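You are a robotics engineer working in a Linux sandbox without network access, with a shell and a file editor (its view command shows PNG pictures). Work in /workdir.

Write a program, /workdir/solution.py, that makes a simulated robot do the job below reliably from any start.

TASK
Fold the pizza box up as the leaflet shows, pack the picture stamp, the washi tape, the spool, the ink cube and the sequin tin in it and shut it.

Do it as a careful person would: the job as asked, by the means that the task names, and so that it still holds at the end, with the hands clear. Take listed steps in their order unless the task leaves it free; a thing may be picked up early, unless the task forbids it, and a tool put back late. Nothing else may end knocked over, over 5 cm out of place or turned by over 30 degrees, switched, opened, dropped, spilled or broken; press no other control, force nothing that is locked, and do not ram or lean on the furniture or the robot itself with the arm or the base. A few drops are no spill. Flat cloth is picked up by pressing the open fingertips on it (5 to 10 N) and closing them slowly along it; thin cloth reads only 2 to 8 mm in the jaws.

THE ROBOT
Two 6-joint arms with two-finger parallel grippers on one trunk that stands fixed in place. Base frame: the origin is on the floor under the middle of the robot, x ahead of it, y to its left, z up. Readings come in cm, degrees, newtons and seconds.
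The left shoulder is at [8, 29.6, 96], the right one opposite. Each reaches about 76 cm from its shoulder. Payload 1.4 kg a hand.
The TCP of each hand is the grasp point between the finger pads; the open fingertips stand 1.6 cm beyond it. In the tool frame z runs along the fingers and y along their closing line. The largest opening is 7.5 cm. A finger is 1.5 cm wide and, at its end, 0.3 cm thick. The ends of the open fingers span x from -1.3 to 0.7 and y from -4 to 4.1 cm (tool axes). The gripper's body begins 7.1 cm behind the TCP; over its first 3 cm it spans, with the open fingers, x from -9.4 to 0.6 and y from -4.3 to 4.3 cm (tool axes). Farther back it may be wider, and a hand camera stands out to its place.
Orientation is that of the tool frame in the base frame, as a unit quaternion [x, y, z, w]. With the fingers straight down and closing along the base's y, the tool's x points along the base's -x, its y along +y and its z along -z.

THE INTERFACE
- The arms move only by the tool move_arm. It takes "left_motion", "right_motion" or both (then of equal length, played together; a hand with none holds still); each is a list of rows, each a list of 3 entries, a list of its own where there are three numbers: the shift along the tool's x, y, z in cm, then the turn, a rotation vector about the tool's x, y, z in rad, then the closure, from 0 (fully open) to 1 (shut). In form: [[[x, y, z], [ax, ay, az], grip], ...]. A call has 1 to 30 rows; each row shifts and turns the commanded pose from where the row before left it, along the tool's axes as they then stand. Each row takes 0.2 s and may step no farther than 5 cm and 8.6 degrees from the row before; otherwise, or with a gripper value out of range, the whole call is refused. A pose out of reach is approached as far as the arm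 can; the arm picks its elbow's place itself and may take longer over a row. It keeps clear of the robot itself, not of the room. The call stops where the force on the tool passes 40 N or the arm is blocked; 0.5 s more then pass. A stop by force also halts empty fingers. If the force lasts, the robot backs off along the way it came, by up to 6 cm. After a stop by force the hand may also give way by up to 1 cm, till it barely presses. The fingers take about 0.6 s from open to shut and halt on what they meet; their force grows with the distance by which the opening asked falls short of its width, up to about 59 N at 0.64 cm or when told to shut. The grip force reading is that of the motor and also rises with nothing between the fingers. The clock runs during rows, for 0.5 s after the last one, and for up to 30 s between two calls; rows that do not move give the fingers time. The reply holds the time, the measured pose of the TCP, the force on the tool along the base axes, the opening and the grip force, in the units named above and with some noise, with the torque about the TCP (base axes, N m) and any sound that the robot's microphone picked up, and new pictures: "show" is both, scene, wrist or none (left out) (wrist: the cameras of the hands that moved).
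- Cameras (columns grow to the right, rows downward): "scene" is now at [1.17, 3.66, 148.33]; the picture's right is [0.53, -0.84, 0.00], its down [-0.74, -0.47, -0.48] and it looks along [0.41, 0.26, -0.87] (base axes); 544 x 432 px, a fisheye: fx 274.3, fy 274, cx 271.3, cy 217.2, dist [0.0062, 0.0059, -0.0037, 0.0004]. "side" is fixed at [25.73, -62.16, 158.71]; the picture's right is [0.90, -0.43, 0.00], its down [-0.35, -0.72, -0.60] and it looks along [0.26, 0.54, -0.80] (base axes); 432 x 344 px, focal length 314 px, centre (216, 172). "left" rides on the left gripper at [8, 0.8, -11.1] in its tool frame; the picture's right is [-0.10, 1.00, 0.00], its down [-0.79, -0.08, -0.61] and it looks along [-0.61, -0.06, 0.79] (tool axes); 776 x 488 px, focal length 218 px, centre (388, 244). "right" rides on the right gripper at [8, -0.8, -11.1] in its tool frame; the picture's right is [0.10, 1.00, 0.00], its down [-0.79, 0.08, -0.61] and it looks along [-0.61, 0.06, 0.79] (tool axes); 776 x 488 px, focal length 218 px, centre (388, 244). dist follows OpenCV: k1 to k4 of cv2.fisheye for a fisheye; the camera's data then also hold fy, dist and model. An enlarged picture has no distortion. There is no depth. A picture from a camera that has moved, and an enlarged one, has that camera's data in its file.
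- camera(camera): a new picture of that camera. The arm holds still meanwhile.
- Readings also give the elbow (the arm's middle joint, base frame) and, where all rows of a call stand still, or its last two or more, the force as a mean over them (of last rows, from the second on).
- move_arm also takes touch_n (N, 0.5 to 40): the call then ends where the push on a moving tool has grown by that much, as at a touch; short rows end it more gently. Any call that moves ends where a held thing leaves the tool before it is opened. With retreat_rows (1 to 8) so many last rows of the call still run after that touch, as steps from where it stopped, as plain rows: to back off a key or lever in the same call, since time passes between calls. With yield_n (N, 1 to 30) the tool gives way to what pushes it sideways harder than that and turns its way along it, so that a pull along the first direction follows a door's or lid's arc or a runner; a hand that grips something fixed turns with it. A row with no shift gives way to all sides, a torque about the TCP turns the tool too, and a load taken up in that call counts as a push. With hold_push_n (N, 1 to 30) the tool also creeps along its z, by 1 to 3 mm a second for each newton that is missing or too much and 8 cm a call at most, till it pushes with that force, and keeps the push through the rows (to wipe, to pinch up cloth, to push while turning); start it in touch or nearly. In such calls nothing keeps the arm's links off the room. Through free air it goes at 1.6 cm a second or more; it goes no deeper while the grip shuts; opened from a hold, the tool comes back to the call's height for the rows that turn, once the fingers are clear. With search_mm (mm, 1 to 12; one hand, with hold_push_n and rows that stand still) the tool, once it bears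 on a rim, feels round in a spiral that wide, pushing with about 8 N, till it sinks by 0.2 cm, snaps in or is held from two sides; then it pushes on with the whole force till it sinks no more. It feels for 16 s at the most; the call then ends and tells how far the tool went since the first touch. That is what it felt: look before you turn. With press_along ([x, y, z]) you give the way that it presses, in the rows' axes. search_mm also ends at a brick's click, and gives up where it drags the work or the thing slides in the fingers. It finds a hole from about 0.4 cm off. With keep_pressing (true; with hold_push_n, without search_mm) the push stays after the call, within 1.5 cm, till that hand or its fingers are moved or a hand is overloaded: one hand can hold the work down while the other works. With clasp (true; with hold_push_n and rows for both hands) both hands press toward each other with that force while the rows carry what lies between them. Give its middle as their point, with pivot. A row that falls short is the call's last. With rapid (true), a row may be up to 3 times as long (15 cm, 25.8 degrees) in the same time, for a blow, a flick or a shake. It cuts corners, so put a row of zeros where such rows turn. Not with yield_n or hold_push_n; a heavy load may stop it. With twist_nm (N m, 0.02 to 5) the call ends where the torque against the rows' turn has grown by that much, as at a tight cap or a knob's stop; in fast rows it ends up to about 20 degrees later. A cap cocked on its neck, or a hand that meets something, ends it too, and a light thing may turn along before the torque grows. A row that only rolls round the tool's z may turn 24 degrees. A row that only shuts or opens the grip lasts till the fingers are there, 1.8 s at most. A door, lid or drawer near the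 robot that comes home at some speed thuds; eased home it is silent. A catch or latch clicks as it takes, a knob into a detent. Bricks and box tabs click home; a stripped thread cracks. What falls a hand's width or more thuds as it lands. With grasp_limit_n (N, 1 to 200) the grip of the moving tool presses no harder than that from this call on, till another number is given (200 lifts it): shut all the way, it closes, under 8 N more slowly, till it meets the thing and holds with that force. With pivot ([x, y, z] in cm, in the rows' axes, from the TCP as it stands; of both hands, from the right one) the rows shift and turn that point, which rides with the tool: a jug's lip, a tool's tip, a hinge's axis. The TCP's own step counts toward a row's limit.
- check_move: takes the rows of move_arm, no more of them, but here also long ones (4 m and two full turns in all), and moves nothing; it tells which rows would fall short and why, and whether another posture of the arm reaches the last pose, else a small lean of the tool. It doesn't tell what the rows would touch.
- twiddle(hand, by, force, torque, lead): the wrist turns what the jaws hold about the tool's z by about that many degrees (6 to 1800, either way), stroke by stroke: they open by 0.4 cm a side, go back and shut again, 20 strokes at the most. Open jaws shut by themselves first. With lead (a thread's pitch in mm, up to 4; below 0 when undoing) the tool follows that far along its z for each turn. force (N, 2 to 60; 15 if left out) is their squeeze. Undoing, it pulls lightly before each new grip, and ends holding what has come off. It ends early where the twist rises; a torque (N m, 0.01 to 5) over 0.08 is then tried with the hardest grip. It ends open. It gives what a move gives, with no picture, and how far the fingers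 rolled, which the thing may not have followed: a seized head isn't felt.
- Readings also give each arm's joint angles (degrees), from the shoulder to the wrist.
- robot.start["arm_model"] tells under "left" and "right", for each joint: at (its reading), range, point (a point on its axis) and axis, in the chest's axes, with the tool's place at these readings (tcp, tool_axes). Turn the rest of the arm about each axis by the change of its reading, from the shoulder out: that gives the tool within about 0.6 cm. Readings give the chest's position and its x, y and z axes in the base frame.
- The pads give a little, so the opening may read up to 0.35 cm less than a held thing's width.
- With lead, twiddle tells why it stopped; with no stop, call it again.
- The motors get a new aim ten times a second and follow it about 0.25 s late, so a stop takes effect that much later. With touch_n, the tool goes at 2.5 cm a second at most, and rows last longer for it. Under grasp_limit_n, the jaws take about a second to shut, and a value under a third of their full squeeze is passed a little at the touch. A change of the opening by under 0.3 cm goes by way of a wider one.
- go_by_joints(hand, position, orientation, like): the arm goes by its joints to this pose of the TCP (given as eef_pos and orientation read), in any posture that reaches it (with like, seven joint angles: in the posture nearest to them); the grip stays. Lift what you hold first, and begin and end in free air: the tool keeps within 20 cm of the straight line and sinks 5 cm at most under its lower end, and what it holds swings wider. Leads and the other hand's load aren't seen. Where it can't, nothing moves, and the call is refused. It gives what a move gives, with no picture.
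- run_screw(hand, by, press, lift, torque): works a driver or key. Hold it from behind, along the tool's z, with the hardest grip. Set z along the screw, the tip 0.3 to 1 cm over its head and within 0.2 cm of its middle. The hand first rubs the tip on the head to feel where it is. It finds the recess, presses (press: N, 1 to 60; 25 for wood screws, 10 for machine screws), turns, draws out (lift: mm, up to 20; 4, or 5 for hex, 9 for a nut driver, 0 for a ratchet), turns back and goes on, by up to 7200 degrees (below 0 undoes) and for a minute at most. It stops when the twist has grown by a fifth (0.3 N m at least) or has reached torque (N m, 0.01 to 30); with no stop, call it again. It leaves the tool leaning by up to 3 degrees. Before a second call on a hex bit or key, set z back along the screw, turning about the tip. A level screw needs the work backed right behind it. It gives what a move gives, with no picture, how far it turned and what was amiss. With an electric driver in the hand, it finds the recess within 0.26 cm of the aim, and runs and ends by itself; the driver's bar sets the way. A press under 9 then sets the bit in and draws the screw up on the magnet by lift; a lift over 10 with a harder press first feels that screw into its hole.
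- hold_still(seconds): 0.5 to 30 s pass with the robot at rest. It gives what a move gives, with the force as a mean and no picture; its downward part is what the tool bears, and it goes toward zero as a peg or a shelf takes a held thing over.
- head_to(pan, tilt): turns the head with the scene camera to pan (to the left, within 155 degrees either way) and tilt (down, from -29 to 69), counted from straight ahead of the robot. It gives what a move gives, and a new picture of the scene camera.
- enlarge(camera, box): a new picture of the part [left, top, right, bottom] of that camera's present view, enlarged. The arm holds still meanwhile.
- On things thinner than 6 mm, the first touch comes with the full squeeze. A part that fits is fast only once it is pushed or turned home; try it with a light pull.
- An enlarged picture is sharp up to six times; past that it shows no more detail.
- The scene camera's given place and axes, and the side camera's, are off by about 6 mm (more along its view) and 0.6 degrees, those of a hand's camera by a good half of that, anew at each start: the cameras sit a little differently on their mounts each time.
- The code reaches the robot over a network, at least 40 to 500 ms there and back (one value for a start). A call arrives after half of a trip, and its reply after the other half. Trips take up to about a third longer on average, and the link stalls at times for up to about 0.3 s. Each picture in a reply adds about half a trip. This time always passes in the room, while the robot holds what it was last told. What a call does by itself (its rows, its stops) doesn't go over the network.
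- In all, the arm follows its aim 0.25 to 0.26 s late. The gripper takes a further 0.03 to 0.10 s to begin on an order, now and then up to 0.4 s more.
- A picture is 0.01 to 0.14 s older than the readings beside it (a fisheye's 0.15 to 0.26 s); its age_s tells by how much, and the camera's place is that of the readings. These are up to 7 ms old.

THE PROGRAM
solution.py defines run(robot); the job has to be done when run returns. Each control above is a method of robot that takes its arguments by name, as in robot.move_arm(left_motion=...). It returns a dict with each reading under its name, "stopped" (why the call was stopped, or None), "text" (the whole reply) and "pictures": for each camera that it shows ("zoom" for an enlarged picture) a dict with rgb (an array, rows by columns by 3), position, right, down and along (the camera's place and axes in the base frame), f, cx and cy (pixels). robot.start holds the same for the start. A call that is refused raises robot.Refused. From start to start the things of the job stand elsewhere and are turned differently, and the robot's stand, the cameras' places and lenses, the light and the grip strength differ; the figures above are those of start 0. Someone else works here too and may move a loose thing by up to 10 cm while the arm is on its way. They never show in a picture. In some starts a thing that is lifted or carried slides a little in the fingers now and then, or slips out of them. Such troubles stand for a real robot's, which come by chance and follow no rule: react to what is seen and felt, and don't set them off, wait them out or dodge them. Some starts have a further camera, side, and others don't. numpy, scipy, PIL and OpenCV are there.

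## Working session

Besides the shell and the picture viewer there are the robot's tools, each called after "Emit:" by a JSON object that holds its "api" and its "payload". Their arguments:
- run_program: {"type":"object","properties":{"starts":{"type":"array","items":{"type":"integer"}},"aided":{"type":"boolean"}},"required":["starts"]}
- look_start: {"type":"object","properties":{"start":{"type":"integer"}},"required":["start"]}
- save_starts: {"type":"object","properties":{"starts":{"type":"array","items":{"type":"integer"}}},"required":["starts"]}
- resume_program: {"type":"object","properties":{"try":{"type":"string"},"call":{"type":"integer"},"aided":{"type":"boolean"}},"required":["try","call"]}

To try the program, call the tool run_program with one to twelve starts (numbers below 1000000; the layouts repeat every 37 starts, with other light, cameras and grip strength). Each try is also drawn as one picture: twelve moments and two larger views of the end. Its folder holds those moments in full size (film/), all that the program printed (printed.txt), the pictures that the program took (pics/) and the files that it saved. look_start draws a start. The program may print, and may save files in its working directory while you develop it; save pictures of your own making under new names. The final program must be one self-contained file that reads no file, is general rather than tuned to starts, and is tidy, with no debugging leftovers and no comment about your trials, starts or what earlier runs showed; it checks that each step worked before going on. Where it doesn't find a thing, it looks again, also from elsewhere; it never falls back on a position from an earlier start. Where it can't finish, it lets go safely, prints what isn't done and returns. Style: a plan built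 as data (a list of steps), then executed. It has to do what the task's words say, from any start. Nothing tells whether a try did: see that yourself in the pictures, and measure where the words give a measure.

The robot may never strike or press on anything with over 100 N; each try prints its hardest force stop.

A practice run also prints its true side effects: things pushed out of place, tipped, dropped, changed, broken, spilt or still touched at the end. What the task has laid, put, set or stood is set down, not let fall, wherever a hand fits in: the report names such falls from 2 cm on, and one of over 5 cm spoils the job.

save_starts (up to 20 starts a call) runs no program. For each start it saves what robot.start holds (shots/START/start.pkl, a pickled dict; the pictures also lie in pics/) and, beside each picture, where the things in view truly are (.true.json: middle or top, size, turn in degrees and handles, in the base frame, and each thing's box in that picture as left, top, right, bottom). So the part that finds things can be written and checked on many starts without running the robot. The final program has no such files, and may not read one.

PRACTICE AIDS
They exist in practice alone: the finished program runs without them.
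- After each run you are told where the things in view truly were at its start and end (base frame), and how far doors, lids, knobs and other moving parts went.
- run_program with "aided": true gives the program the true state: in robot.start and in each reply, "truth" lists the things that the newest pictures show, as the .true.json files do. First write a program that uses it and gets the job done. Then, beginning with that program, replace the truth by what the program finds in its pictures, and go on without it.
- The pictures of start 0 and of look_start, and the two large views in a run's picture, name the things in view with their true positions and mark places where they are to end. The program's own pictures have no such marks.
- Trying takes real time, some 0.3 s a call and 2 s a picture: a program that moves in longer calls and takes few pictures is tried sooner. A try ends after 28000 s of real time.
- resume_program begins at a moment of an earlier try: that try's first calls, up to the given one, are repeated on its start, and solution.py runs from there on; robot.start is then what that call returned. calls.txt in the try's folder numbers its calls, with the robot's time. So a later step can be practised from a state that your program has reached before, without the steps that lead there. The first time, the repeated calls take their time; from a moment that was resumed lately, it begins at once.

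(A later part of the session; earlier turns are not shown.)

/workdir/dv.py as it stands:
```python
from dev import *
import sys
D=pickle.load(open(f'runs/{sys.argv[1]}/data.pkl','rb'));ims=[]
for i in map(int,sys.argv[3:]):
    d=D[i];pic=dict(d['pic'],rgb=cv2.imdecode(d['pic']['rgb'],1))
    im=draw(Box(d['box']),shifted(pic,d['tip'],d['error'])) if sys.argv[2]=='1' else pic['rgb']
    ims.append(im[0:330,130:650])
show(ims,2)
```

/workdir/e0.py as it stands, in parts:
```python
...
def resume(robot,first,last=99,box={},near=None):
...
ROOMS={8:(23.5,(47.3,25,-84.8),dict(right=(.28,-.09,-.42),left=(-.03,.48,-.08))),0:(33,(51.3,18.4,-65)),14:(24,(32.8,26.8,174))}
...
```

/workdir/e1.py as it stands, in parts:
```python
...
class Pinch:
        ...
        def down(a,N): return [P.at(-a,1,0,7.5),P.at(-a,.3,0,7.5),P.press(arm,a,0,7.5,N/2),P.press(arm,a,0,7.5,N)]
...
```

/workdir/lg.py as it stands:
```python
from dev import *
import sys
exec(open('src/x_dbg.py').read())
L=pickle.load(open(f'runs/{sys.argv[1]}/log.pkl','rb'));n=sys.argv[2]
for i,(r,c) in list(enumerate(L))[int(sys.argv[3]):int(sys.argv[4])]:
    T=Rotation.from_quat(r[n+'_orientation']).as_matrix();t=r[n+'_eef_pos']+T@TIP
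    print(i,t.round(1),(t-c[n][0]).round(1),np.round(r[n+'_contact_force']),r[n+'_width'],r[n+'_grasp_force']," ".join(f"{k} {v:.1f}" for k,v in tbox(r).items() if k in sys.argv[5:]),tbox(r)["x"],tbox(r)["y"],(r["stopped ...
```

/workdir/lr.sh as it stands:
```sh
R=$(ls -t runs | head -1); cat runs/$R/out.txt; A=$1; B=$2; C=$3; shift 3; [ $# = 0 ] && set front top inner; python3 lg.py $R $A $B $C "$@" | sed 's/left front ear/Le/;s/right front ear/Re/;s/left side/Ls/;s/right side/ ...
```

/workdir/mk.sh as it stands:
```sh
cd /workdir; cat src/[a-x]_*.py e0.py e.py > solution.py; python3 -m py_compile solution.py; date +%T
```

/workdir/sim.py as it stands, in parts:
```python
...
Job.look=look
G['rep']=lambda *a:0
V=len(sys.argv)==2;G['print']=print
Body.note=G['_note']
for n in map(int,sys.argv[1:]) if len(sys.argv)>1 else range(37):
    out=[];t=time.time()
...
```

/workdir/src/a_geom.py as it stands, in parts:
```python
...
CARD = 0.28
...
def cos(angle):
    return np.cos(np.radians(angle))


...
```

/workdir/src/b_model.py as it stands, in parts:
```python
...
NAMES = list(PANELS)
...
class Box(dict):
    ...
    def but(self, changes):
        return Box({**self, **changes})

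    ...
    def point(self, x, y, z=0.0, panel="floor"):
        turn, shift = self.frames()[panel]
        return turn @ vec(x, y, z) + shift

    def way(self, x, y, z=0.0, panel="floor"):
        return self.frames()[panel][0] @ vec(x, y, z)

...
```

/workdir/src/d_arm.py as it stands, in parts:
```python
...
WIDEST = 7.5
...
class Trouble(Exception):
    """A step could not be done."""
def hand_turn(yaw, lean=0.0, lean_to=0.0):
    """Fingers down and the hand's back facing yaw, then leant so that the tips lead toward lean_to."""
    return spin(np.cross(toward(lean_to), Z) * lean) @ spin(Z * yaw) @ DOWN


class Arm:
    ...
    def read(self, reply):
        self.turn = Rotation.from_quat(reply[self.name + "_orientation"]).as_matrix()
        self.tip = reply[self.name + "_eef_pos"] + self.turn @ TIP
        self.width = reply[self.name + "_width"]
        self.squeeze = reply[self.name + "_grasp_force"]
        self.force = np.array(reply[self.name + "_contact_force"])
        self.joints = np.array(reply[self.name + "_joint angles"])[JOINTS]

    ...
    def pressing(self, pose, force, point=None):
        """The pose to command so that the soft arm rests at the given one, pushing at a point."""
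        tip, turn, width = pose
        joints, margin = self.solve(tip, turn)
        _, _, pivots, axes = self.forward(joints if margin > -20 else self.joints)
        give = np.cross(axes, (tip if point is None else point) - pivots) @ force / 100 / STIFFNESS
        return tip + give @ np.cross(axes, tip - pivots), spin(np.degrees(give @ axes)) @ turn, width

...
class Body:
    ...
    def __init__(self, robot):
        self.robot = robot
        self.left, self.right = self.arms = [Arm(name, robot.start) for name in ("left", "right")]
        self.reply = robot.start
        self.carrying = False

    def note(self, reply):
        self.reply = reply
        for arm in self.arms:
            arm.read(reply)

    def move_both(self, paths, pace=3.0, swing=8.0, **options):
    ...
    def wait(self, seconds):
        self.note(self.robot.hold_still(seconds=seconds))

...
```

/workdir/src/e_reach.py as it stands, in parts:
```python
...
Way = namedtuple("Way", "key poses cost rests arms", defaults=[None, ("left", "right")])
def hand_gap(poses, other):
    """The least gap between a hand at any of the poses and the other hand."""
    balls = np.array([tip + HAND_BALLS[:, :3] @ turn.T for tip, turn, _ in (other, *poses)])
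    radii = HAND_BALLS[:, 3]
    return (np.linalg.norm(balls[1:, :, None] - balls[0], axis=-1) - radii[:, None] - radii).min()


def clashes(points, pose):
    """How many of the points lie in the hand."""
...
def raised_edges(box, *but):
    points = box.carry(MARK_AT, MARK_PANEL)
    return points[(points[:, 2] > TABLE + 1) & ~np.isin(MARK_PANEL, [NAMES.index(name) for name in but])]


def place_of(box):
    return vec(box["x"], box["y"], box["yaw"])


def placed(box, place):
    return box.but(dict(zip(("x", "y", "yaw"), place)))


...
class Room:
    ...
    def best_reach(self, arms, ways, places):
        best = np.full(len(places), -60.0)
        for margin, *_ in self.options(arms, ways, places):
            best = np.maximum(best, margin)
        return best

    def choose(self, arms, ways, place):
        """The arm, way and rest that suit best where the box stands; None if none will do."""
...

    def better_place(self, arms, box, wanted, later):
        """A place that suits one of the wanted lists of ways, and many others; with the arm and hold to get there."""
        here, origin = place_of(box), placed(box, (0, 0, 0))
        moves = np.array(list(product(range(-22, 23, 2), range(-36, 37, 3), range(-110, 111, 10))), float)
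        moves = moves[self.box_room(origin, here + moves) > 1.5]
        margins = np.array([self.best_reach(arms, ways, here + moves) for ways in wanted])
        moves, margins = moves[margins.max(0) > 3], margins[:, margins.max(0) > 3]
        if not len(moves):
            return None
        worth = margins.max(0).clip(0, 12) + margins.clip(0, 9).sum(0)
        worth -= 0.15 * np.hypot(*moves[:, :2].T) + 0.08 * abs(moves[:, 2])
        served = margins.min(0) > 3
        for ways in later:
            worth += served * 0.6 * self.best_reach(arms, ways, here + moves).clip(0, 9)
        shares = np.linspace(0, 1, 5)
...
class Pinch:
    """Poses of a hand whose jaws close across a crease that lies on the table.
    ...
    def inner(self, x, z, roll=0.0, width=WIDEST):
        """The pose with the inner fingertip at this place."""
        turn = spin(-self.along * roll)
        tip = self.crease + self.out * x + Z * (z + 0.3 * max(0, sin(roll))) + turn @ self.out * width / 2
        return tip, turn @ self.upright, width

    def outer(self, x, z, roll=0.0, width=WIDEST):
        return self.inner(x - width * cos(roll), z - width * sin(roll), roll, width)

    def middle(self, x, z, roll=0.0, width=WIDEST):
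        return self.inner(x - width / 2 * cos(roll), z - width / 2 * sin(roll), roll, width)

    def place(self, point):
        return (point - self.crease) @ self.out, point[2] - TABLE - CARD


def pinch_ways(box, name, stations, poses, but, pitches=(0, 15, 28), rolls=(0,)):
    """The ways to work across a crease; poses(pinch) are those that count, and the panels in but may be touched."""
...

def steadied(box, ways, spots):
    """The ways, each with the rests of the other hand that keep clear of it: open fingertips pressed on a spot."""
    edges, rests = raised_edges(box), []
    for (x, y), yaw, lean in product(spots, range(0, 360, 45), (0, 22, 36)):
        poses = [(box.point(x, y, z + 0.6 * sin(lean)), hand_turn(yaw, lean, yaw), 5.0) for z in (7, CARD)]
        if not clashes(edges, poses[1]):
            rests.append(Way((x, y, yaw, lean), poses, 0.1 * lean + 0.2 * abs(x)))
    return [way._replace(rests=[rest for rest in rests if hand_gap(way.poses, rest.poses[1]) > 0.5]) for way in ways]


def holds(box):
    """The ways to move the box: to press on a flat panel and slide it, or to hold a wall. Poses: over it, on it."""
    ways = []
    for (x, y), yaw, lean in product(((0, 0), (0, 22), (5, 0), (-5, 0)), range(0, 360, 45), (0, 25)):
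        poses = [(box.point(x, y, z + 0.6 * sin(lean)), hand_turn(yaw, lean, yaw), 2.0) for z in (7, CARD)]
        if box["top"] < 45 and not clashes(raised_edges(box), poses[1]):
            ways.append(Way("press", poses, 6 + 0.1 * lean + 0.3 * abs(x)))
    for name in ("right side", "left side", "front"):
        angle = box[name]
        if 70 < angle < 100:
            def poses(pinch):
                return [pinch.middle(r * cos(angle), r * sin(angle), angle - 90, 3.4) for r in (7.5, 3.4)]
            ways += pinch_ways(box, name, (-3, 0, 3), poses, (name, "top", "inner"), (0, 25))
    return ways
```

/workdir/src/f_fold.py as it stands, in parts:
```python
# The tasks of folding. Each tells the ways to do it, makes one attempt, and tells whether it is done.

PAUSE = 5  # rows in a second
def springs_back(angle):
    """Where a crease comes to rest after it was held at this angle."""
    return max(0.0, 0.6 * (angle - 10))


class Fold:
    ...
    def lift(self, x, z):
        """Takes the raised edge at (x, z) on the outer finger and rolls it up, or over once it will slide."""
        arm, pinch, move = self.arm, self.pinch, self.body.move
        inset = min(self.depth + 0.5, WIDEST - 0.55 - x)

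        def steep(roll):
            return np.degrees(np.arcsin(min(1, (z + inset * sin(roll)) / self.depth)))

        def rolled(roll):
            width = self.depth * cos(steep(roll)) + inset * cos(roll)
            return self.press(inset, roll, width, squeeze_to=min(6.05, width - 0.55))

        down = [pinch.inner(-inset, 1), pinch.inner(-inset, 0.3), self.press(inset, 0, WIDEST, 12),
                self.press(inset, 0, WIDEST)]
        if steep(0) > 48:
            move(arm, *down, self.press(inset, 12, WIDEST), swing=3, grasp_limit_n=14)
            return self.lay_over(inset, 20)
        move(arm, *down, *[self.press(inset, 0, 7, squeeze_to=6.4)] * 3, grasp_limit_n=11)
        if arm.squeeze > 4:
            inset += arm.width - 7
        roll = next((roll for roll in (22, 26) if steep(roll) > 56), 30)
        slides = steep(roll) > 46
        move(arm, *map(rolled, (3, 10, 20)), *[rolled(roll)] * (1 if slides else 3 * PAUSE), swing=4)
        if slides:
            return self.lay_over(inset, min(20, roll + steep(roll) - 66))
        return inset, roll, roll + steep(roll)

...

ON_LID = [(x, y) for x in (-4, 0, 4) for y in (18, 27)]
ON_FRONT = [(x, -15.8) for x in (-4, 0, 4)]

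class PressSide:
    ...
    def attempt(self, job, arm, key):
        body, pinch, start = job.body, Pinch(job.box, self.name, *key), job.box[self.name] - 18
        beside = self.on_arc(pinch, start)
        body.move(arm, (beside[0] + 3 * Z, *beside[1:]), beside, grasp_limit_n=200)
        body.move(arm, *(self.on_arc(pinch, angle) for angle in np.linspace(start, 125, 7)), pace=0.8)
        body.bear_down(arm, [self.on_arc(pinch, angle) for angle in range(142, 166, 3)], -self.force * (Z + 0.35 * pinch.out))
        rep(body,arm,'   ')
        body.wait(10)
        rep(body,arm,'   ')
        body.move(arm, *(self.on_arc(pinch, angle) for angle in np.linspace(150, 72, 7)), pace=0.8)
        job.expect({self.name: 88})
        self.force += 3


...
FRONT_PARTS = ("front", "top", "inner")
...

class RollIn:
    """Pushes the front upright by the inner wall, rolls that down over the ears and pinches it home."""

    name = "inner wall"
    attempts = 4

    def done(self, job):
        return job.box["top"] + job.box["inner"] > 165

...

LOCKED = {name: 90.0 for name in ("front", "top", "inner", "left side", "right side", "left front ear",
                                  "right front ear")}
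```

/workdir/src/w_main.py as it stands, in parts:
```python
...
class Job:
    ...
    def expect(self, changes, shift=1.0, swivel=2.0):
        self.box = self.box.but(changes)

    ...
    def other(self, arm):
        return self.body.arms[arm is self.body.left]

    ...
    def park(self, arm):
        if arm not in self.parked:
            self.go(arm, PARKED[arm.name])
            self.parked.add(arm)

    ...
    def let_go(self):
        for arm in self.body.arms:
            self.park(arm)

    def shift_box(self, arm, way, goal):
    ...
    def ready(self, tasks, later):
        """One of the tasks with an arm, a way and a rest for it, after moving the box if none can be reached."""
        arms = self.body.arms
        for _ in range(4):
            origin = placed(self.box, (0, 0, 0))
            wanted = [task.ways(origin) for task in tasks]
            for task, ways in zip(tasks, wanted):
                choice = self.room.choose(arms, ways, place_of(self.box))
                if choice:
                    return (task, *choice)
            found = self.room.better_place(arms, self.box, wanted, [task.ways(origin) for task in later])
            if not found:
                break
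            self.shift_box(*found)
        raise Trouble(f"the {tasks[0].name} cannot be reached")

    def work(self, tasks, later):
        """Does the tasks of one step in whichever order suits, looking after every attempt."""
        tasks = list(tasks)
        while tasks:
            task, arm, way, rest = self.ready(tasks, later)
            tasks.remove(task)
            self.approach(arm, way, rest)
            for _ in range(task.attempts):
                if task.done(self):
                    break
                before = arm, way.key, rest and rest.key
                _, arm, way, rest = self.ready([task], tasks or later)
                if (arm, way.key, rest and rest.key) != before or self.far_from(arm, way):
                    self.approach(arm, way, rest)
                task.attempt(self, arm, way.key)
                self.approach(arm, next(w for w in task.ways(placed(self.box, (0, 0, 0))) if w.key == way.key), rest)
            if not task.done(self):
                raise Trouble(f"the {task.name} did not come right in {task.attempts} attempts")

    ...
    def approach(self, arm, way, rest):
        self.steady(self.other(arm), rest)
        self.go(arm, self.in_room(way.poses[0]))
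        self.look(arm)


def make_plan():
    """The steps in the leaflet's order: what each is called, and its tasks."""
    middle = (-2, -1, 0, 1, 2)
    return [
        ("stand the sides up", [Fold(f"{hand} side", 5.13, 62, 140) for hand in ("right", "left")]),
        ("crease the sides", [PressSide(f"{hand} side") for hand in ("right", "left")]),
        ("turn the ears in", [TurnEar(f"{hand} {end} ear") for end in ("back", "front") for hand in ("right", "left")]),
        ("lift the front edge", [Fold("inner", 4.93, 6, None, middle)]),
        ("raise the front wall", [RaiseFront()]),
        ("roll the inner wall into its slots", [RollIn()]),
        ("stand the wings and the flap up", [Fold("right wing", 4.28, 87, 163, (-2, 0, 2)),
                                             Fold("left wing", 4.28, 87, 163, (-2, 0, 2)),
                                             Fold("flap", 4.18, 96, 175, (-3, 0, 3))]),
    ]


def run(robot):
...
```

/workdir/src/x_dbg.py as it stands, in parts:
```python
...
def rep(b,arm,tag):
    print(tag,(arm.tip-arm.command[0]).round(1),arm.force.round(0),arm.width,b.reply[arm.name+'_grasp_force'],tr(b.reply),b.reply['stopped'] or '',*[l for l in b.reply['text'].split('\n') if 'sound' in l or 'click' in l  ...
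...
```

```bash
cd /workdir && python3 - <<'E'
s=open('src/f_fold.py').read()
a=s.index("class RollIn:");b=s.index("LOCKED = ")
s=s[:a]+'''class RollIn(Task):
    """Rolls the inner wall down over the ears, and in a second attempt presses its tabs into their slots.

    For that the fingers pinch the double wall near one end, and the hand tips back till its body bears on the ridge.
    """

    name = "inner wall"
    attempts = 7

    def done(self, job):
        return job.body.clicks > 0

    @staticmethod
    def rolled(box):
        return box["top"] + box["inner"] > 160

    @staticmethod
    def astride(box, flip, pitch, z, width):
        return Pinch(box, "front", -5.5 * flip, flip, pitch, 0).middle(-0.35, z, 0, width)

    def next_ways(self, box):
        return [Way(flip, [self.astride(box, flip, *how) for how in ((-5, 10, WIDEST), (-12, 0.6, 1), (-30, 0.6, 1))], 0)
                for flip in (1, -1)]

    def ways(self, box):
        def poses(pinch):
            x, z = pinch.place(box.point(0, -19.35, 0, "inner"))
            return [pinch.middle(0, 13.5), pinch.inner(x + 1.6, z + 2, -20, 5), pinch.inner(-4.5, 6, -20, 5),
                    pinch.inner(-1, 2, 0, 1)]
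        if self.rolled(box):
            return self.next_ways(box)
        ears = ("left front ear", "right front ear")
        return steadied(box, pinch_ways(box, "front", (-1, 0, 1), poses, FRONT_PARTS + ears), ON_LID)

    def attempt(self, job, arm, key):
        (self.seat if self.rolled(job.box) else self.roll)(job, arm, key)

    def roll(self, job, arm, key):
        box, move, pinch = job.box, job.body.move, Pinch(job.box, "front", *key)

        def on_wall(front, fold, radius, gap=0.0):
            top = min(93, 0.72 * fold)
            bent = box.but({"front": front, "top": top, "inner": fold - top})
            return pinch.place(bent.point(0, -14.44 - radius, -gap, "inner"))

        def pushing(front, fold, radius=2.5, gap=0.0):
            x, z = on_wall(front, fold, radius, gap)
            return pinch.inner(x + 0.3, z, -20, 5.2)

        def clasping(fold):
            x, z = on_wall(88, fold, 2.8)
            roll = np.interp(fold, (125, 155), (-20, 0))
            return pinch.inner(x, z, roll, (np.interp(fold, (130, 155), (1.3, 0.5)) - x) / cos(roll))

        front, fold = box["front"], box["top"] + box["inner"]
        stages = [(np.interp(f, (50, 90), (94, 82)), f) for f in np.linspace(min(fold + 10, 122), 132, 10)]
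        move(arm, pushing(front, fold, 2.5 + 4.5 * (fold < 60), 1 + 2 * (fold >= 60)), pushing(front, fold, gap=1),
             pace=1.5, grasp_limit_n=200)
        move(arm, *(pushing(*stage) for stage in np.linspace((front, fold), stages[0], 6)), pace=0.8)
        move(arm, *(pushing(*stage) for stage in stages), *map(clasping, (140, 150)), pinch.middle(-1.3, 0.3, 0, 3.4),
             pace=0.4)
        for width in (2.9, 2.4, 2.0, 1.6, 1.2):
            move(arm, *[pinch.middle(CARD / 2 - width / 2, 0.2, 0, width)] * 3)
        job.body.wait(8)
        move(arm, *[pinch.middle(-0.4, 0.2, 0, width) for width in (1.6, 1.6, 2.2, 2.2)], pinch.middle(-0.4, 7, 0, 2.2),
             pace=1.5)
        job.expect({**LOCKED, "top": 70, "inner": 107})

    def seat(self, job, arm, flip):
        body, box = job.body, job.box
        body.move(arm, self.astride(box, flip, -12, 7, 3), self.astride(box, flip, -12, 0.4, 3),
                  *[self.astride(box, flip, -12, 0.4, 1.3)] * 4, pace=1, grasp_limit_n=200)
        body.move(arm, *[self.astride(box, flip, -12, 0.5, 0)] * PAUSE, self.astride(box, flip, -18, 0.6, 0), swing=3,
                  grasp_limit_n=12)
        for pitch in range(-21, -38, -2):
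            if not body.move(arm, *[self.astride(box, flip, pitch, 0.6, 0)] * 3) or arm.force[2] > 26:
                break
        body.move(arm, self.astride(box, flip, -12, 0.6, 0), *[self.astride(box, flip, -12, 0.6, 2.4)] * 4,
                  self.astride(box, flip, -12, 7, 2.4), pace=1, swing=4)
        job.expect(LOCKED if body.clicks else {})


'''+s[b:]
s=s.replace("        rep(body,arm,'   ')\n","")
for c in ('Fold','PressSide','TurnEar','RaiseFront'): s=s.replace(f'class {c}:',f'class {c}(Task):')
s=s.replace('''class Fold(Task):''','''class Task:
    """Tells the ways to do it, makes one attempt, and tells whether it is done."""

    attempts = 4

    def next_ways(self, box):
        """Ways of which one should be within reach too before this task is begun."""
        return None


class Fold(Task):''',1).replace("# The tasks of folding. Each tells the ways to do it, makes one attempt, and tells whether it is done.","# The tasks of folding.")
open('src/f_fold.py','w').write(s)

s=open('src/d_arm.py').read()
s=s.replace('''        self.carrying = False

    def note(self, reply):
        self.reply = reply
''','''        self.carrying = False
        self.clicks = 0

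    def note(self, reply):
        self.reply = reply
        self.clicks += str(reply.get("heard")).count("click")
''')
open('src/d_arm.py','w').write(s)

s=open('src/e_reach.py').read()
s=s.replace('''    def better_place(self, arms, box, wanted, later):''','''    def better_place(self, arms, box, wanted, needed, later):''')
s=s.replace('''        margins = np.array([self.best_reach(arms, ways, here + moves) for ways in wanted])
''','''        if needed:
            moves = moves[self.best_reach(arms, needed, here + moves) > 4]
        margins = np.array([self.best_reach(arms, ways, here + moves) for ways in wanted])
''')
open('src/e_reach.py','w').write(s)

s=open('src/w_main.py').read()
a=s.index("        for _ in range(4):\n            origin");b=s.index("        raise Trouble(f\"the {tasks[0].name} cannot")
s=s[:a]+'''        for moves_left in range(4, -1, -1):
            origin, here = placed(self.box, (0, 0, 0)), place_of(self.box)
            wanted, needed = [task.ways(origin) for task in tasks], tasks[0].next_ways(origin)
            choices = ((task, self.room.choose(arms, ways, here)) for task, ways in zip(tasks, wanted))
            choice = next(((task, *choice) for task, choice in choices if choice), None)
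            if choice and (not needed or self.room.choose(arms, needed, here)):
                return choice
            coming = [task.ways(origin) for task in later]
            found = moves_left and (self.room.better_place(arms, self.box, wanted, needed, coming)
                                    or needed and not choice
                                    and self.room.better_place(arms, self.box, wanted, None, coming))
            if found:
                self.shift_box(*found)
            elif choice:
                return choice
            else:
                break
'''+s[b:]
s=s.replace('''                self.approach(arm, next(w for w in task.ways(placed(self.box, (0, 0, 0))) if w.key == way.key), rest)
''','''                ways = task.ways(placed(self.box, (0, 0, 0)))
                self.approach(arm, next((again for again in ways if again.key == way.key), way), rest)
''')
open('src/w_main.py','w').write(s)
s=open('sim.py').read()
s=s.replace("G['rep']=lambda *a:0","G['rep']=lambda *a:0\n_seat=RollIn.seat\ndef seat(s,job,*a): job.body.clicks=2;_seat(s,job,*a)\nRollIn.seat=seat")
open('sim.py','w').write(s)
E
cat > e.py <<'E'
TRAY={**LOCKED,'left back ear':77,'right back ear':77}
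def main(robot):
    job=resume(robot,6,7,near=ROOMS[8],box=TRAY);job.let_go()
E
sh mk.sh; time python3 sim.py 8 14
```

```text
17:54:25
8 cpu 13 clock 654 bad 0 ||lclc|||lc||
14 cpu 10 clock 641 bad 2 ||lc|||||
real	0m23.103s
user	0m22.718s
sys	0m0.488s
```

Emit:
{"api": "resume_program", "payload": {"try": "068_start8", "call": 260, "aided": true}}

```text
start 8: the program ran to its end; ended at 853 s after 136 calls; force stops 0; side effects: none; picture: runs/069_start8/film.png
truly, at the start (base frame, cm): pizza box middle [39.3, -10.4, 74.1], turned 179.0 degrees; picture stamp middle [46.9, 28.5, 75.9], turned -79.0 degrees; pizza box inside top [39.3, -10.6, 74.3], turned 179.0 degrees; washi tape middle [56.1, 29.5, 75.7], turned -85.0 degrees; spool middle [52.2, 21.7, 76.3], turned -85.0 degrees; ink cube middle [42.6, 20.6, 75.8], turned -94.0 degrees; sequin tin middle [37.8, 27.6, 75.9], turned -85.0 degrees; pizza box right side middle [28.6, -10.2, 74.1], turned to -0.0 degrees (shut 90.0, open 0.0); pizza box right front ear middle [28.9, 1.1, 74.1], turned to -0.0 degrees (shut 90.0, open 0.0); pizza box front wall middle [39.6, 0.8, 74.1], turned to -0.0 degrees (shut 90.0, open 0.0); pizza box wall top middle [39.6, 3.7, 74.1], turned to -0.0 degrees (shut 90.0, open 0.0); pizza box right back ear middle [28.4, -21.4, 74.1], turned to 0.0 degrees (shut 90.0, open 0.0); pizza box inner wall middle [39.7, 6.6, 74.1], turned to -0.0 degrees (shut 90.0, open 0.0); pizza box back wall middle [39.1, -21.6, 74.1], turned to -0.0 degrees (shut 90.0, open 0.0); pizza box left side middle [50.0, -10.6, 74.1], turned to -0.0 degrees (shut 90.0, open 0.0); pizza box left front ear middle [50.3, 0.6, 74.1], turned to -0.0 degrees (shut 90.0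, open 0.0)
truly, at the end (base frame, cm): pizza box middle [43.0, -6.4, 74.2], turned 150.0 degrees; picture stamp middle [46.9, 28.5, 75.9], turned -79.0 degrees; pizza box inside top [42.9, -6.6, 74.3], turned 150.0 degrees; washi tape middle [56.1, 29.5, 75.7], turned -85.0 degrees; spool middle [52.2, 21.7, 76.3], turned -85.0 degrees; ink cube middle [42.6, 20.6, 75.8], turned -94.0 degrees; sequin tin middle [37.8, 27.6, 75.9], turned -85.0 degrees; pizza box lid flap middle [28.2, -32.0, 76.2], turned to 103.4 degrees (shut 90.0, open 0.0); pizza box left lid wing middle [38.5, -29.6, 76.1], turned to 89.5 degrees (shut 90.0, open 0.0); pizza box lid middle [32.0, -25.4, 74.1], turned to 0.0 degrees (shut 90.0, open 0.0); pizza box right lid wing middle [25.3, -21.9, 76.1], turned to 94.6 degrees (shut 90.0, open 0.0); goods board middle [47.2, 25.1, 74.4], turned -85.0 degrees; pizza box left back ear middle [43.2, -16.9, 76.7], turned to 77.0 degrees (shut 90.0, open 0.0); pizza box back wall middle [37.4, -16.1, 74.2], turned to -0.0 degrees (shut 90.0, open 0.0); pizza box right back ear middle [33.9, -11.5, 76.7], turned to 77.2 degrees (shut 90.0, open 0.0); blue napkin middle [64.4, -55.7, 76.4], its own corners [[69.9, -50.1, 77.9], [63.5, -51.1, 75.3], [59.2, -66.0, 77.3], [72.2, -58.5, 75.4]], 25% lying open
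truly, parts that move: pizza box right side turns from 90 (shut) to 0 (open) degrees: -0 at the start, -0 to 89.9 on the way, 89.7 at the end; pizza box right front ear turns from 90 (shut) to 0 (open) degrees: -0 at the start, -0 to 89.6 on the way, 89.6 at the end; pizza box front wall turns from 90 (shut) to 0 (open) degrees: -0 at the start, -0 to 90 on the way, 89.4 at the end; pizza box wall top turns from 90 (shut) to 0 (open) degrees: -0 at the start, -0 to 90.8 on the way, 89.5 at the end; pizza box right back ear turns from 90 (shut) to 0 (open) degrees: 0 at the start, 0 to 77.6 on the way, 77.2 at the end; pizza box inner wall turns from 90 (shut) to 0 (open) degrees: -0 at the start, -0 to 110.1 on the way, 89.7 at the end; pizza box back wall turns from 90 (shut) to 0 (open) degrees: -0 at the start, -0.5 to -0 on the way, -0 at the end; pizza box left side turns from 90 (shut) to 0 (open) degrees: -0 at the start, -0 to 89.6 on the way, 89.4 at the end
```

```bash
cd /workdir && R=$(ls -t runs | head -1); cat runs/$R/out.txt
```

```text
 L0 c4/2 t566 r m0.6 x 38.0 y -9.9 yaw 160 front 89 top 90 inner 90 Rside 90 Rfear 90 Rbear 78 Lside 90 Lfear 90 Lbear 77
 L1 c13/10 t584 r m0.6 yaw 158 Lwing 15
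 L2 c19/15 t596 r m0.5 x 37.2 y -9.2 yaw 156 Lwing 25
 L3 c28/23 t617 r m0.7 x 35.8 y -8.4 yaw 154 Lwing 19
 L4 c34/28 t628 r m0.6 x 34.7 y -7.9 yaw 152 Lwing 26
 L5 c43/36 t650 r m0.7 x 33.2 y -7.0 yaw 148 Lwing 19
shift right (0, -1, 0, 0) [ 33.  -7. 148.] [ 43.  -7. 148.]
 L7 c52/43 t666 r m0.6 x 42.9
 L8 c58/48 t678 r m0.6 y -6.5 Lwing 32
 L9 c67/56 t700 r m0.8 yaw 146 Lwing 90
 L11 c78/65 t721 r m0.7 yaw 149 Rwing 19
 L12 c84/70 t732 r m0.7 Rwing 36
 L13 c93/78 t753 r m0.8 Rwing 84
 L14 c101/85 t774 r m0.8 Rwing 95
 L16 c112/94 t796 r m0.9 x 43.4 flap 20
 L17 c118/99 t808 r m0.9 x 43.9 y -5.4 flap 33
 L18 c127/107 t829 r m0.9 flap 88
 L19 c135/114 t850 r m0.8 x 43.0 y -6.4 flap 103
done stand the wings and the flap up
```

```bash
cd /workdir && python3 - <<'E'
s=open('src/f_fold.py').read()
s=s.replace("slides = steep(roll) > 46","slides = steep(roll) > 53")
s=s.replace("ON_LID = [(x, y) for x in (-4, 0, 4) for y in (18, 27)]\nON_FRONT = [(x, -15.8) for x in (-4, 0, 4)]",
"ON_LID = [(x, y, CARD, 5.0) for x in (-4, 0, 4) for y in (18, 27)]\nON_FRONT = [(x, -15.8, CARD, 5.0) for x in (-4, 0, 4)]")
open('src/f_fold.py','w').write(s)
s=open('src/e_reach.py').read()
a=s.index("def steadied");b=s.index("def holds")
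s=s[:a]+'''def steadied(box, ways, spots, until=None):
    """The ways, each with the rests of the other hand that keep clear of it (up to the given pose).

    To rest, the fingertips press on one of the spots, given as x, y, z and the opening.
    """
    edges, rests = raised_edges(box), []
    for (x, y, z, width), yaw, lean in product(spots, range(0, 360, 45), (0, 22, 36)):
        turn = hand_turn(yaw, lean, yaw)
        poses = [(box.point(x, y, height) - turn @ X * 0.6 * (lean > 0), turn, width) for height in (max(7, z + 4), z)]
        if not clashes(edges, poses[1]):
            rests.append(Way((x, y, yaw, lean), poses, 0.1 * lean + 0.2 * abs(x)))
    return [way._replace(rests=[rest for rest in rests if hand_gap(way.poses[:until], rest.poses[1]) > 0.5])
            for way in ways]


'''+s[b:]
open('src/e_reach.py','w').write(s)
open('src/h_lid.py','w').write('''# The lid.

ON_RIDGE = [(x, -8.32, 5.41, 0.0) for x in (-4, 0, 4)]


def swung(box, swing):
    """The box with its lid swung up from the table by this angle, shared out as the two creases take it."""
    back = np.interp(swing, (0, 90, 135, 180), (0, 62, 88, 90))
    return box.but({"back": back, "lid": swing - back})


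class LiftLid(Task):
    """Lifts the lid and the back wall off the table by a wing, which pivots between the fingertips."""

    name = "back wall"
    HIGHEST = 58

    def done(self, job):
        return job.box["back"] + job.box["lid"] > 12

    def grip(self, box, key, swing, z=0.0, width=0.0):
        hand, flip, pitch = key
        wing, x = f"{hand} wing", 7.69 if hand == "right" else -7.69
        tip = swung(box, swing).point(x, 25, 2.6, "lid")
        return tip + Z * z, Pinch(box, wing, 0, flip, pitch, 0).upright, width

    def ways(self, box):
        ways, now = [], box["back"] + box["lid"]
        for key in product(("right", "left"), (1, -1), (0, 12, 25, 35)):
            poses = [self.grip(box, key, now, 6, WIDEST), *(self.grip(box, key, s) for s in (now, 30, self.HIGHEST))]
            if not clashes(raised_edges(swung(box, self.HIGHEST), f"{key[0]} wing"), poses[-1]):
                ways.append(Way(key, poses, 0.1 * key[2]))
        return steadied(box, ways, ON_RIDGE)

    def attempt(self, job, arm, key):
        box, body, now = job.box, job.body, job.box["back"] + job.box["lid"]
        rest = springs_back(self.HIGHEST) - 4
        body.move(arm, self.grip(box, key, now, 4, 3), self.grip(box, key, now, 0, 3), grasp_limit_n=200)
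        body.move(arm, *[self.grip(box, key, now)] * 8, grasp_limit_n=14)
        for swing in np.linspace(now, self.HIGHEST, 5):
            body.move(arm, self.grip(box, key, swing), pace=0.8)
        body.wait(8)
        body.move(arm, *(self.grip(box, key, swing) for swing in np.linspace(self.HIGHEST, rest, 6)), pace=1)
        body.move(arm, *[self.grip(box, key, rest, 0, 2.5)] * 4, self.grip(box, key, rest, 6, 2.5))
        job.expect({name: swung(box, rest)[name] for name in ("back", "lid")})


class ShutLid(Task):
    """Slips a finger under the lid's end, swings it over and presses it down."""

    name = "lid"

    def done(self, job):
        return job.box["back"] + job.box["lid"] > 175

    @staticmethod
    def behind(box, pinch, swing, y=27.6, gap=0.0):
        x, z = pinch.place(swung(box, swing).point(0, y, -gap, "lid"))
        return pinch.outer(x, z, np.interp(swing, (30, 90), (-35, -15)))

    def ways(self, box):
        def poses(pinch):
            x, z = pinch.place(box.point(0, 30.07, 0, "lid"))
            return [pinch.outer(x + 1.5, z + 6, -35), pinch.outer(x + 1.5, z - 2, -35),
                    *(self.behind(box, pinch, swing) for swing in (60, 90, 120, 150, 180))]
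        ways = pinch_ways(box, "back", (0,), poses, NAMES)
        return steadied(box, ways, ON_RIDGE, 5)

    def attempt(self, job, arm, key):
        box, move, pinch = job.box, job.body.move, Pinch(job.box, "back", *key)
        x, z = pinch.place(box.point(0, 30.07, 0, "lid"))
        move(arm, pinch.outer(x + 1.5, z + 3, -35), pinch.outer(x + 1, z - 2.5, -35), pinch.outer(x - 1.5, z - 2.2, -35),
             pace=1, grasp_limit_n=200)
        for swing in np.linspace(box["back"] + box["lid"] + 10, 120, 8):
            move(arm, self.behind(box, pinch, swing), pace=0.8)
        job.park(job.other(arm))
        for swing in (130,140,150,160,165,170,175,180):
            move(arm, self.behind(box, pinch, swing), pace=0.6)
        move(arm, arm.pressing(self.behind(box, pinch, 180), -8*Z), pace=0.4)
        job.body.wait(10)
        for swing in (180,176,170,160):
            move(arm, self.behind(box, pinch, swing), pace=0.6)
        job.expect({"back": 90, "lid": 90})


''')
s=open('src/w_main.py').read()
s=s.replace('''(-3, 0, 3))]),
    ]''','''(-3, 0, 3))]),
        ("raise the back wall", [LiftLid()]),
        ("shut the lid", [ShutLid()]),
    ]''')
open('src/w_main.py','w').write(s)
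E
cat >> e0.py <<'E'
TRAY={**LOCKED,'left back ear':77,'right back ear':77}
E
cat > e.py <<'E'
def main(robot):
    ShutLid.attempts=1
    job=resume(robot,7,9,near=ROOMS[8],box={**TRAY,'flap':103,'left wing':90,'right wing':95});job.let_go()
E
sh mk.sh; time python3 sim.py 8 14; tail -1 runs/069_start8/calls.txt
```

```text
18:02:11
8 cpu 15 clock 765 bad 0 ||lclc|||lc||||
14 cpu 12 clock 752 bad 2 ||lc|||||||
396 852.9 s move_arm
real	0m27.633s
user	0m25.842s
sys	0m0.630s
```

Emit:
{"api": "resume_program", "payload": {"try": "069_start8", "call": 396, "aided": true}}

```text
start 8: the program ran to its end; ended at 985 s after 68 calls; force stops 0; side effects: swap box roll is still touched; picture: runs/070_start8/film.png
truly, at the start (base frame, cm): pizza box middle [39.3, -10.4, 74.1], turned 179.0 degrees; picture stamp middle [46.9, 28.5, 75.9], turned -79.0 degrees; pizza box inside top [39.3, -10.6, 74.3], turned 179.0 degrees; washi tape middle [56.1, 29.5, 75.7], turned -85.0 degrees; spool middle [52.2, 21.7, 76.3], turned -85.0 degrees; ink cube middle [42.6, 20.6, 75.8], turned -94.0 degrees; sequin tin middle [37.8, 27.6, 75.9], turned -85.0 degrees; pizza box right side middle [28.6, -10.2, 74.1], turned to -0.0 degrees (shut 90.0, open 0.0); pizza box right front ear middle [28.9, 1.1, 74.1], turned to -0.0 degrees (shut 90.0, open 0.0); pizza box front wall middle [39.6, 0.8, 74.1], turned to -0.0 degrees (shut 90.0, open 0.0); pizza box wall top middle [39.6, 3.7, 74.1], turned to -0.0 degrees (shut 90.0, open 0.0); pizza box right back ear middle [28.4, -21.4, 74.1], turned to 0.0 degrees (shut 90.0, open 0.0); pizza box inner wall middle [39.7, 6.6, 74.1], turned to -0.0 degrees (shut 90.0, open 0.0); pizza box back wall middle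 [39.1, -21.6, 74.1], turned to -0.0 degrees (shut 90.0, open 0.0); pizza box left side middle [50.0, -10.6, 74.1], turned to -0.0 degrees (shut 90.0, open 0.0); pizza box left front ear middle [50.3, 0.6, 74.1], turned to -0.0 degrees (shut 90.0, open 0.0)
truly, at the end (base frame, cm): pizza box middle [43.8, -7.2, 74.1], turned 148.0 degrees; picture stamp middle [46.9, 28.5, 75.9], turned -79.0 degrees; pizza box inside top [43.8, -7.4, 74.3], turned 148.0 degrees; washi tape middle [56.1, 29.5, 75.7], turned -85.0 degrees; spool middle [52.2, 21.7, 76.3], turned -85.0 degrees; ink cube middle [42.6, 20.6, 75.8], turned -94.0 degrees; sequin tin middle [37.8, 27.6, 75.9], turned -85.0 degrees; pizza box right front ear middle [43.8, 2.6, 76.7], turned to 90.0 degrees (shut 90.0, open 0.0); pizza box wall top middle [48.2, -0.2, 79.2], turned to 89.3 degrees (shut 90.0, open 0.0); pizza box front wall middle [48.4, 0.1, 76.7], turned to 90.5 degrees (shut 90.0, open 0.0); pizza box inner wall middle [48.0, -0.5, 76.7], turned to 89.8 degrees (shut 90.0, open 0.0); pizza box right side middle [36.9, -2.9, 76.7], turned to 89.4 degrees (shut 90.0, open 0.0); pizza box left side middle [50.8, -11.5, 76.7], turned to 89.3 degrees (shut 90.0, open 0.0); pizza box right back ear middle [34.6, -12.0, 76.7], turned to 77.3 degrees (shut 90.0, open 0.0); pizza box left back ear middle [43.7, -17.7, 76.7], turned to 77.0 degrees (shut 90.0, open 0.0); pizza box back wall middle [38.0, -16.8, 74.1], turned to -0.0 degrees (shut 90.0, open 0.0)
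truly, parts that move: pizza box right side turns from 90 (shut) to 0 (open) degrees: -0 at the start, -0 to 89.9 on the way, 89.4 at the end; pizza box right front ear turns from 90 (shut) to 0 (open) degrees: -0 at the start, -0 to 90 on the way, 90 at the end; pizza box front wall turns from 90 (shut) to 0 (open) degrees: -0 at the start, -0 to 90.5 on the way, 90.5 at the end; pizza box wall top turns from 90 (shut) to 0 (open) degrees: -0 at the start, -0 to 89.6 on the way, 89.3 at the end; pizza box right back ear turns from 90 (shut) to 0 (open) degrees: 0 at the start, 0 to 77.6 on the way, 77.3 at the end; pizza box inner wall turns from 90 (shut) to 0 (open) degrees: -0 at the start, -0 to 89.9 on the way, 89.8 at the end; pizza box back wall turns from 90 (shut) to 0 (open) degrees: -0 at the start, -0.5 to -0 on the way, -0 at the end; pizza box left side turns from 90 (shut) to 0 (open) degrees: -0 at the start, -0 to 89.6 on the way, 89.3 at the end
```

```bash
cd /workdir && sh lr.sh right 0 60 back lid flap "left wing" "right wing" | sed 's/left wing/Lw/;s/right wing/Rw/'
```

```text
 L0 c3/1 t858 l m0.8 x 43.0 y -6.4 yaw 150 front 89 top 89 inner 90 flap 103 Rside 90 Rfear 90 Rbear 77 Rwing 95 Lside 89 Lfear 90 Lbear 77 Lwing 90
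 L2 c19/15 t894 r m0.5 back 17 lid 5
done raise the back wall
 L4 c27/21 t907 r m0.7 x 43.5
 L6 c35/27 t917 r m0.7 y -6.9 yaw 148
 L7 c64/55 t976 l m0.7 back -0 lid 90
  !! 58 None ['right hand out of reach, approached as far as the arm can: row 13 (row 13: the arm would meet the ot']
  !! 59 None ['right hand out of reach, approached as far as the arm can: row 2 (row 2: the arm would meet the othe']
TROUBLE the right arm could not get to its place
0 [ 32.1 -41.9 96.7] [-0. -0. 0.] [2. 0. 1.] 7.52 0.0 back -0.0 lid 0.0 flap 103.4 Rw 0.0 Lw 0.0 43.0 -6.4 
1 [ 32.1 -41.9 96.7] [-0. -0. 0.] [ 2. 0. -0.] 7.52 0.1 back -0.0 lid 0.0 flap 0.0 Rw 0.0 Lw 0.0 43.0 -6.4 
2 [ 32.1 -41.9 96.7] [-0. -0. 0.] [ 2. 0. -0.] 7.52 0.1 back -0.0 lid 0.0 flap 0.0 Rw 0.0 Lw 0.0 43.0 -6.4 
3 [ 36.9 -31.7 82.8] [-0.3 0.2 0.2] [ 0. -0. 2.] 7.52 0.1 back 0.0 lid 0.0 flap 103.3 Rw 0.0 Lw 89.5 43.0 -6.4 
4 [ 37.2 -31.5 77. ] [0. 0. 0.2] [-0. -1. 2.] 3.0 0.1 back 0.0 lid 0.0 flap 103.3 Rw 0.0 Lw 89.5 43.0 -6.4 
5 [ 37.1 -31.6 76.9] [-0.1 -0. 0.1] [ 1. 0. -0.] 0.24 13.3 back 0.0 lid 0.0 flap 103.3 Rw 0.0 Lw 91.1 43.0 -6.4 
6 [ 37.1 -31.6 76.9] [-0.1 -0. 0.1] [ 2. -0. 0.] 0.24 13.4 back 0.0 lid 0.0 flap 103.3 Rw 0.0 Lw 91.1 43.0 -6.4 
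7 [ 37.4 -31. 80.5] [-0.4 -0.4 0.2] [ 2. -1. -4.] 0.24 13.7 back 0.0 lid -2.5 flap 103.3 Rw 0.0 Lw 91.4 43.1 -6.4 
8 [ 37.8 -29.9 84. ] [-0.8 -0.9 0.4] [-2. -4. -2.] 0.26 14.1 back 0.0 lid -0.7 flap 103.3 Rw 0.0 Lw 91.8 43.2 -6.3 
9 [ 38.9 -28.1 87. ] [-1.1 -1.3 0.6] [-6. -5. 1.] 0.27 14.5 back 0.0 lid 6.8 flap 103.3 Rw 0.0 Lw 91.9 43.2 -6.2 
10 [ 40.4 -25.5 89. ] [-1.1 -1.4 0.6] [-5. -6. 0.] 0.27 14.6 back 0.0 lid 19.5 flap 103.3 Rw 0.0 Lw 91.7 43.2 -6.2 
11 [ 40.5 -25.4 89. ] [-1. -1.2 0.6] [-3. -3. 0.] 0.24 13.9 back 0.0 lid 20.9 flap 103.2 Rw 0.0 Lw 91.9 43.3 -6.3 
12 [ 38.6 -29.1 82.9] [0.2 0.5 0.1] [3. 2. 1.] 0.27 14.3 back 0.0 lid 17.1 flap 103.2 Rw 0.0 Lw 91.3 43.3 -6.4 
13 [ 38.1 -29.3 88.8] [-0.2 0.3 0. ] [-1. 0. -3.] 2.48 0.1 back 0.0 lid 5.0 flap 103.1 Rw 0.0 Lw 89.7 43.3 -6.5 
14 [ 38.2 -29.3 88.9] [-0.2 0.3 0.2] [-2. 0. -0.] 7.51 0.1 back 0.0 lid 5.0 flap 103.1 Rw 0.0 Lw 89.7 43.3 -6.5 
15 [ 38.2 -29.3 88.9] [-0.2 0.3 0.2] [-2. -0. -0.] 7.51 0.1 back 0.0 lid 5.0 flap 103.1 Rw 0.0 Lw 89.7 43.3 -6.5 
16 [ 38.2 -29.3 88.9] [-0.2 0.3 0.2] [-2. -0. -0.] 7.51 0.0 back 0.0 lid 5.0 flap 103.1 Rw 0.0 Lw 89.7 43.3 -6.5 
17 [ 38.2 -29.3 88.9] [-0.2 0.3 0.2] [-1. 0. -0.] 7.51 0.1 back 0.0 lid 5.0 flap 103.1 Rw 0.0 Lw 89.7 43.3 -6.5 
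18 [ 38.2 -29.3 88.9] [-0.2 0.3 0.2] [-1. -0. -1.] 7.51 0.1 back 0.0 lid 5.0 flap 103.1 Rw 0.0 Lw 89.7 43.3 -6.5 
19 [ 38.2 -29.3 88.9] [-0.2 0.3 0.2] [-1. -1. 0.] 7.51 0.0 back 0.0 lid 5.3 flap 103.1 Rw 0.0 Lw 89.7 43.5 -6.6 
20 [ 29.3 -29.6 90.1] [-0.1 -0.1 0.1] [ 1. -1. 0.] 7.51 0.0 back 0.0 lid 5.3 flap 103.1 Rw 94.6 Lw 89.7 43.5 -6.6 
21 [ 29.3 -29.6 90.1] [-0.2 -0.1 0.1] [ 2. -1. -0.] 7.51 0.1 back 0.0 lid 5.5 flap 103.1 Rw 94.6 Lw 0.0 43.4 -6.5 
22 [ 29.3 -29.6 90.1] [-0.2 -0. 0.1] [ 2. -0. 0.] 7.51 0.1 back 0.0 lid 5.6 flap 103.1 Rw 94.6 Lw 0.0 43.4 -6.5 
23 [ 29.3 -29.6 90.1] [-0.2 -0.1 0.1] [2. 0. 0.] 7.51 0.1 back 0.0 lid 5.6 flap 103.1 Rw 94.6 Lw 0.0 43.4 -6.5 
24 [ 29.3 -29.6 90.1] [-0.2 -0. 0.1] [ 2. -1. 0.] 7.51 0.2 back 0.0 lid 5.6 flap 103.1 Rw 94.6 Lw 0.0 43.4 -6.5 
25 [ 29.3 -29.6 90.1] [-0.2 -0. 0.1] [ 1. -0. 0.] 7.51 0.0 back 0.0 lid 5.9 flap 103.1 Rw 94.6 Lw 0.0 43.6 -6.9 
26 [ 29.4 -29.6 90.5] [-0.1 -0. 0.2] [-0. 2. 1.] 7.51 0.0 back 0.0 lid 5.9 flap 103.1 Rw 94.6 Lw 0.0 43.6 -6.9 
27 [ 30.9 -27.3 82.6] [-0.2 0.1 0.3] [-0. -1. -1.] 7.51 0.1 back 0.0 lid 5.9 flap 103.5 Rw 94.6 Lw 89.7 43.6 -6.9 
28 [ 32. -25.4 86.1] [-0.3 0.2 -0. ] [ 0. -0. -2.] 7.51 0.0 back 0.0 lid 5.9 flap 103.3 Rw 94.6 Lw 89.7 43.6 -6.9 
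29 [ 33.3 -23.4 89.1] [-0.2 0.2 0.1] [-1. -0. -0.] 7.51 0.1 back 0.0 lid 5.9 flap 103.3 Rw 94.6 Lw 89.7 43.6 -7.0 
30 [ 34.9 -20.9 91.4] [-0.2 0.2 0.2] [-4. -0. -2.] 7.51 0.2 back 0.0 lid 5.9 flap 0.0 Rw 94.6 Lw 89.7 43.6 -7.0 
31 [ 36.5 -18.1 93.1] [-0.3 0.2 0.3] [-4. -0. -1.] 7.51 0.1 back -0.2 lid 0.0 flap 0.0 Rw 0.0 Lw 0.0 43.6 -7.0 
32 [ 38.2 -15.1 94.1] [-0.5 0.2 0.3] [-7. -2. -2.] 7.51 0.1 back -0.2 lid 0.0 flap 0.0 Rw 0.0 Lw 0.0 43.6 -7.0 
33 [ 40.2 -12. 94.3] [-0.4 0.2 0.2] [-4. -2. -2.] 7.51 0.0 back -0.2 lid 0.0 flap 0.0 Rw 0.0 Lw 0.0 43.6 -7.0 
34 [42.1 -8.9 94.1] [-0.5 0.3 0.3] [-4. -3. -1.] 7.51 0.0 back -0.2 lid 0.0 flap 0.0 Rw 0.0 Lw 0.0 43.6 -7.0 
35 [44. -6. 93.1] [-0.3 0.3 0.4] [-6. -3. -1.] 7.51 0.0 back -0.2 lid 0.0 flap 0.0 Rw 0.0 Lw 0.0 43.7 -7.0 
36 [44. -6. 93.1] [-0.3 0.3 0.4] [-4. -3. -1.] 7.51 0.1 back -0.4 lid 0.0 flap 0.0 Rw 0.0 Lw 0.0 43.6 -6.9 
37 [44. -6. 93.1] [-0.3 0.3 0.4] [-2. -1. 0.] 7.51 0.2 back -0.4 lid 0.0 flap 0.0 Rw 0.0 Lw 0.0 43.6 -6.9 
38 [45.1 -3.9 91.7] [-0.5 0.3 0.3] [-9. -4. -2.] 7.51 0.2 back -0.4 lid 0.0 flap 0.0 Rw 0.0 Lw 0.0 43.6 -6.9 
39 [46.3 -2.1 90. ] [-0.4 0.4 0.3] [-8. -5. -1.] 7.51 0.1 back -0.4 lid 0.0 flap 0.0 Rw 0.0 Lw 0.0 43.6 -6.9 
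40 [47.1 -1. 88.1] [-0.3 0.3 0.3] [4. 1. 1.] 7.51 0.1 back -0.4 lid 0.0 flap 0.0 Rw 0.0 Lw 0.0 43.6 -6.9 
41 [47.5 -0.2 86. ] [-0.5 0.1 0.3] [-3. -3. 1.] 7.51 0.0 back -0.4 lid 0.0 flap 0.0 Rw 0.0 Lw 0.0 43.6 -6.9 
42 [47.7 0.2 84.8] [-0.5 0.2 0.4] [-6. -3. 0.] 7.51 0.0 back -0.4 lid 0.0 flap 0.0 Rw 0.0 Lw 0.0 43.6 -6.9 
43 [48. 0.5 83.8] [-0.4 0.2 0.5] [ 1. -1. 0.] 7.51 0.1 back -0.4 lid 0.0 flap 0.0 Rw 0.0 Lw 0.0 43.6 -6.9 
44 [48. 0.7 82.5] [-0.5 0.3 0.4] [3. 1. 2.] 7.51 0.1 back -0.4 lid 0.0 flap 0.0 Rw 0.0 Lw 0.0 43.6 -6.9 
45 [48.2 0.7 81.3] [-0.4 0.2 0.4] [ 0. -0. 2.] 7.51 0.1 back -0.4 lid 0.0 flap 0.0 Rw 0.0 Lw 0.0 43.6 -6.9 
46 [47.8 -0.1 80.2] [-0.3 0.2 0.4] [-8. -5. 1.] 7.51 0.0 back -0.4 lid 0.0 flap 0.0 Rw 0.0 Lw 0.0 43.6 -6.9 
47 [47.8 -0.1 80.2] [-0.3 0.3 0.4] [-2. -2. 0.] 7.51 0.0 back -0.4 lid 0.0 flap 0.0 Rw 0.0 Lw 0.0 43.6 -6.9 
48 [48.2 0.7 81.2] [-0.3 0.2 0.2] [2. 0. 0.] 7.51 0.0 back -0.4 lid 0.0 flap 0.0 Rw 0.0 Lw 0.0 43.6 -6.9 
49 [48.2 0.6 81.9] [-0.3 0.2 -0. ] [ 1. 0. -1.] 7.51 0.2 back -0.4 lid 0.0 flap 0.0 Rw 0.0 Lw 0.0 43.6 -6.9 
50 [48.1 0.4 83.5] [-0.3 0.2 0.1] [-7. -2. -1.] 7.51 0.2 back -0.4 lid 0.0 flap 0.0 Rw 0.0 Lw 0.0 43.6 -6.9 
51 [47.7 -0.1 85.8] [-0.3 0.2 0.2] [9. 6. 0.] 7.51 0.0 back -0.4 lid 0.0 flap 0.0 Rw 0.0 Lw 0.0 43.6 -6.9 
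52 [ 32.4 -42.1 97.6] [ 0.1 -0. 0.1] [ 2. -1. -0.] 7.51 0.1 back -0.4 lid 5.9 flap 103.3 Rw 94.6 Lw 89.7 43.6 -6.9 
53 [ 32.3 -42.1 97.6] [ 0.1 -0. 0.1] [ 1. -1. 1.] 7.51 0.1 back -0.4 lid 0.0 flap 0.0 Rw 0.0 Lw 0.0 43.6 -6.9 
54 [ 32.3 -42.1 97.6] [ 0.1 -0. 0.1] [ 2. -1. 2.] 7.51 0.1 back -0.4 lid 0.0 flap 0.0 Rw 0.0 Lw 0.0 43.6 -6.9 
55 [ 32.3 -42.1 97.6] [ 0.1 -0. 0.1] [ 2. -0. 0.] 7.51 0.0 back -0.4 lid 0.0 flap 0.0 Rw 0.0 Lw 0.0 43.6 -6.9 
56 [ 32.3 -42.1 97.6] [ 0. -0. 0.1] [ 2. -1. -0.] 7.51 0.0 back -0.0 lid 0.0 flap 0.0 Rw 0.0 Lw 0.0 43.8 -7.2 
57 [48.5 -0.7 93.3] [-0.1 -1.6 5.2] [-6. -2. -1.] 7.51 0.0 back -0.0 lid 0.0 flap 0.0 Rw 0.0 Lw 0.0 43.8 -7.2 
58 [48.5 -0.7 93.3] [-0.1 -1.6 5.2] [-3. -1. -1.] 7.51 0.0 back -0.0 lid 0.0 flap 0.0 Rw 0.0 Lw 0.0 43.8 -7.2 
```

```bash
cd /workdir && python3 dv.py 070_start8 1 2 4 6 7
```

```text
(no output)
```

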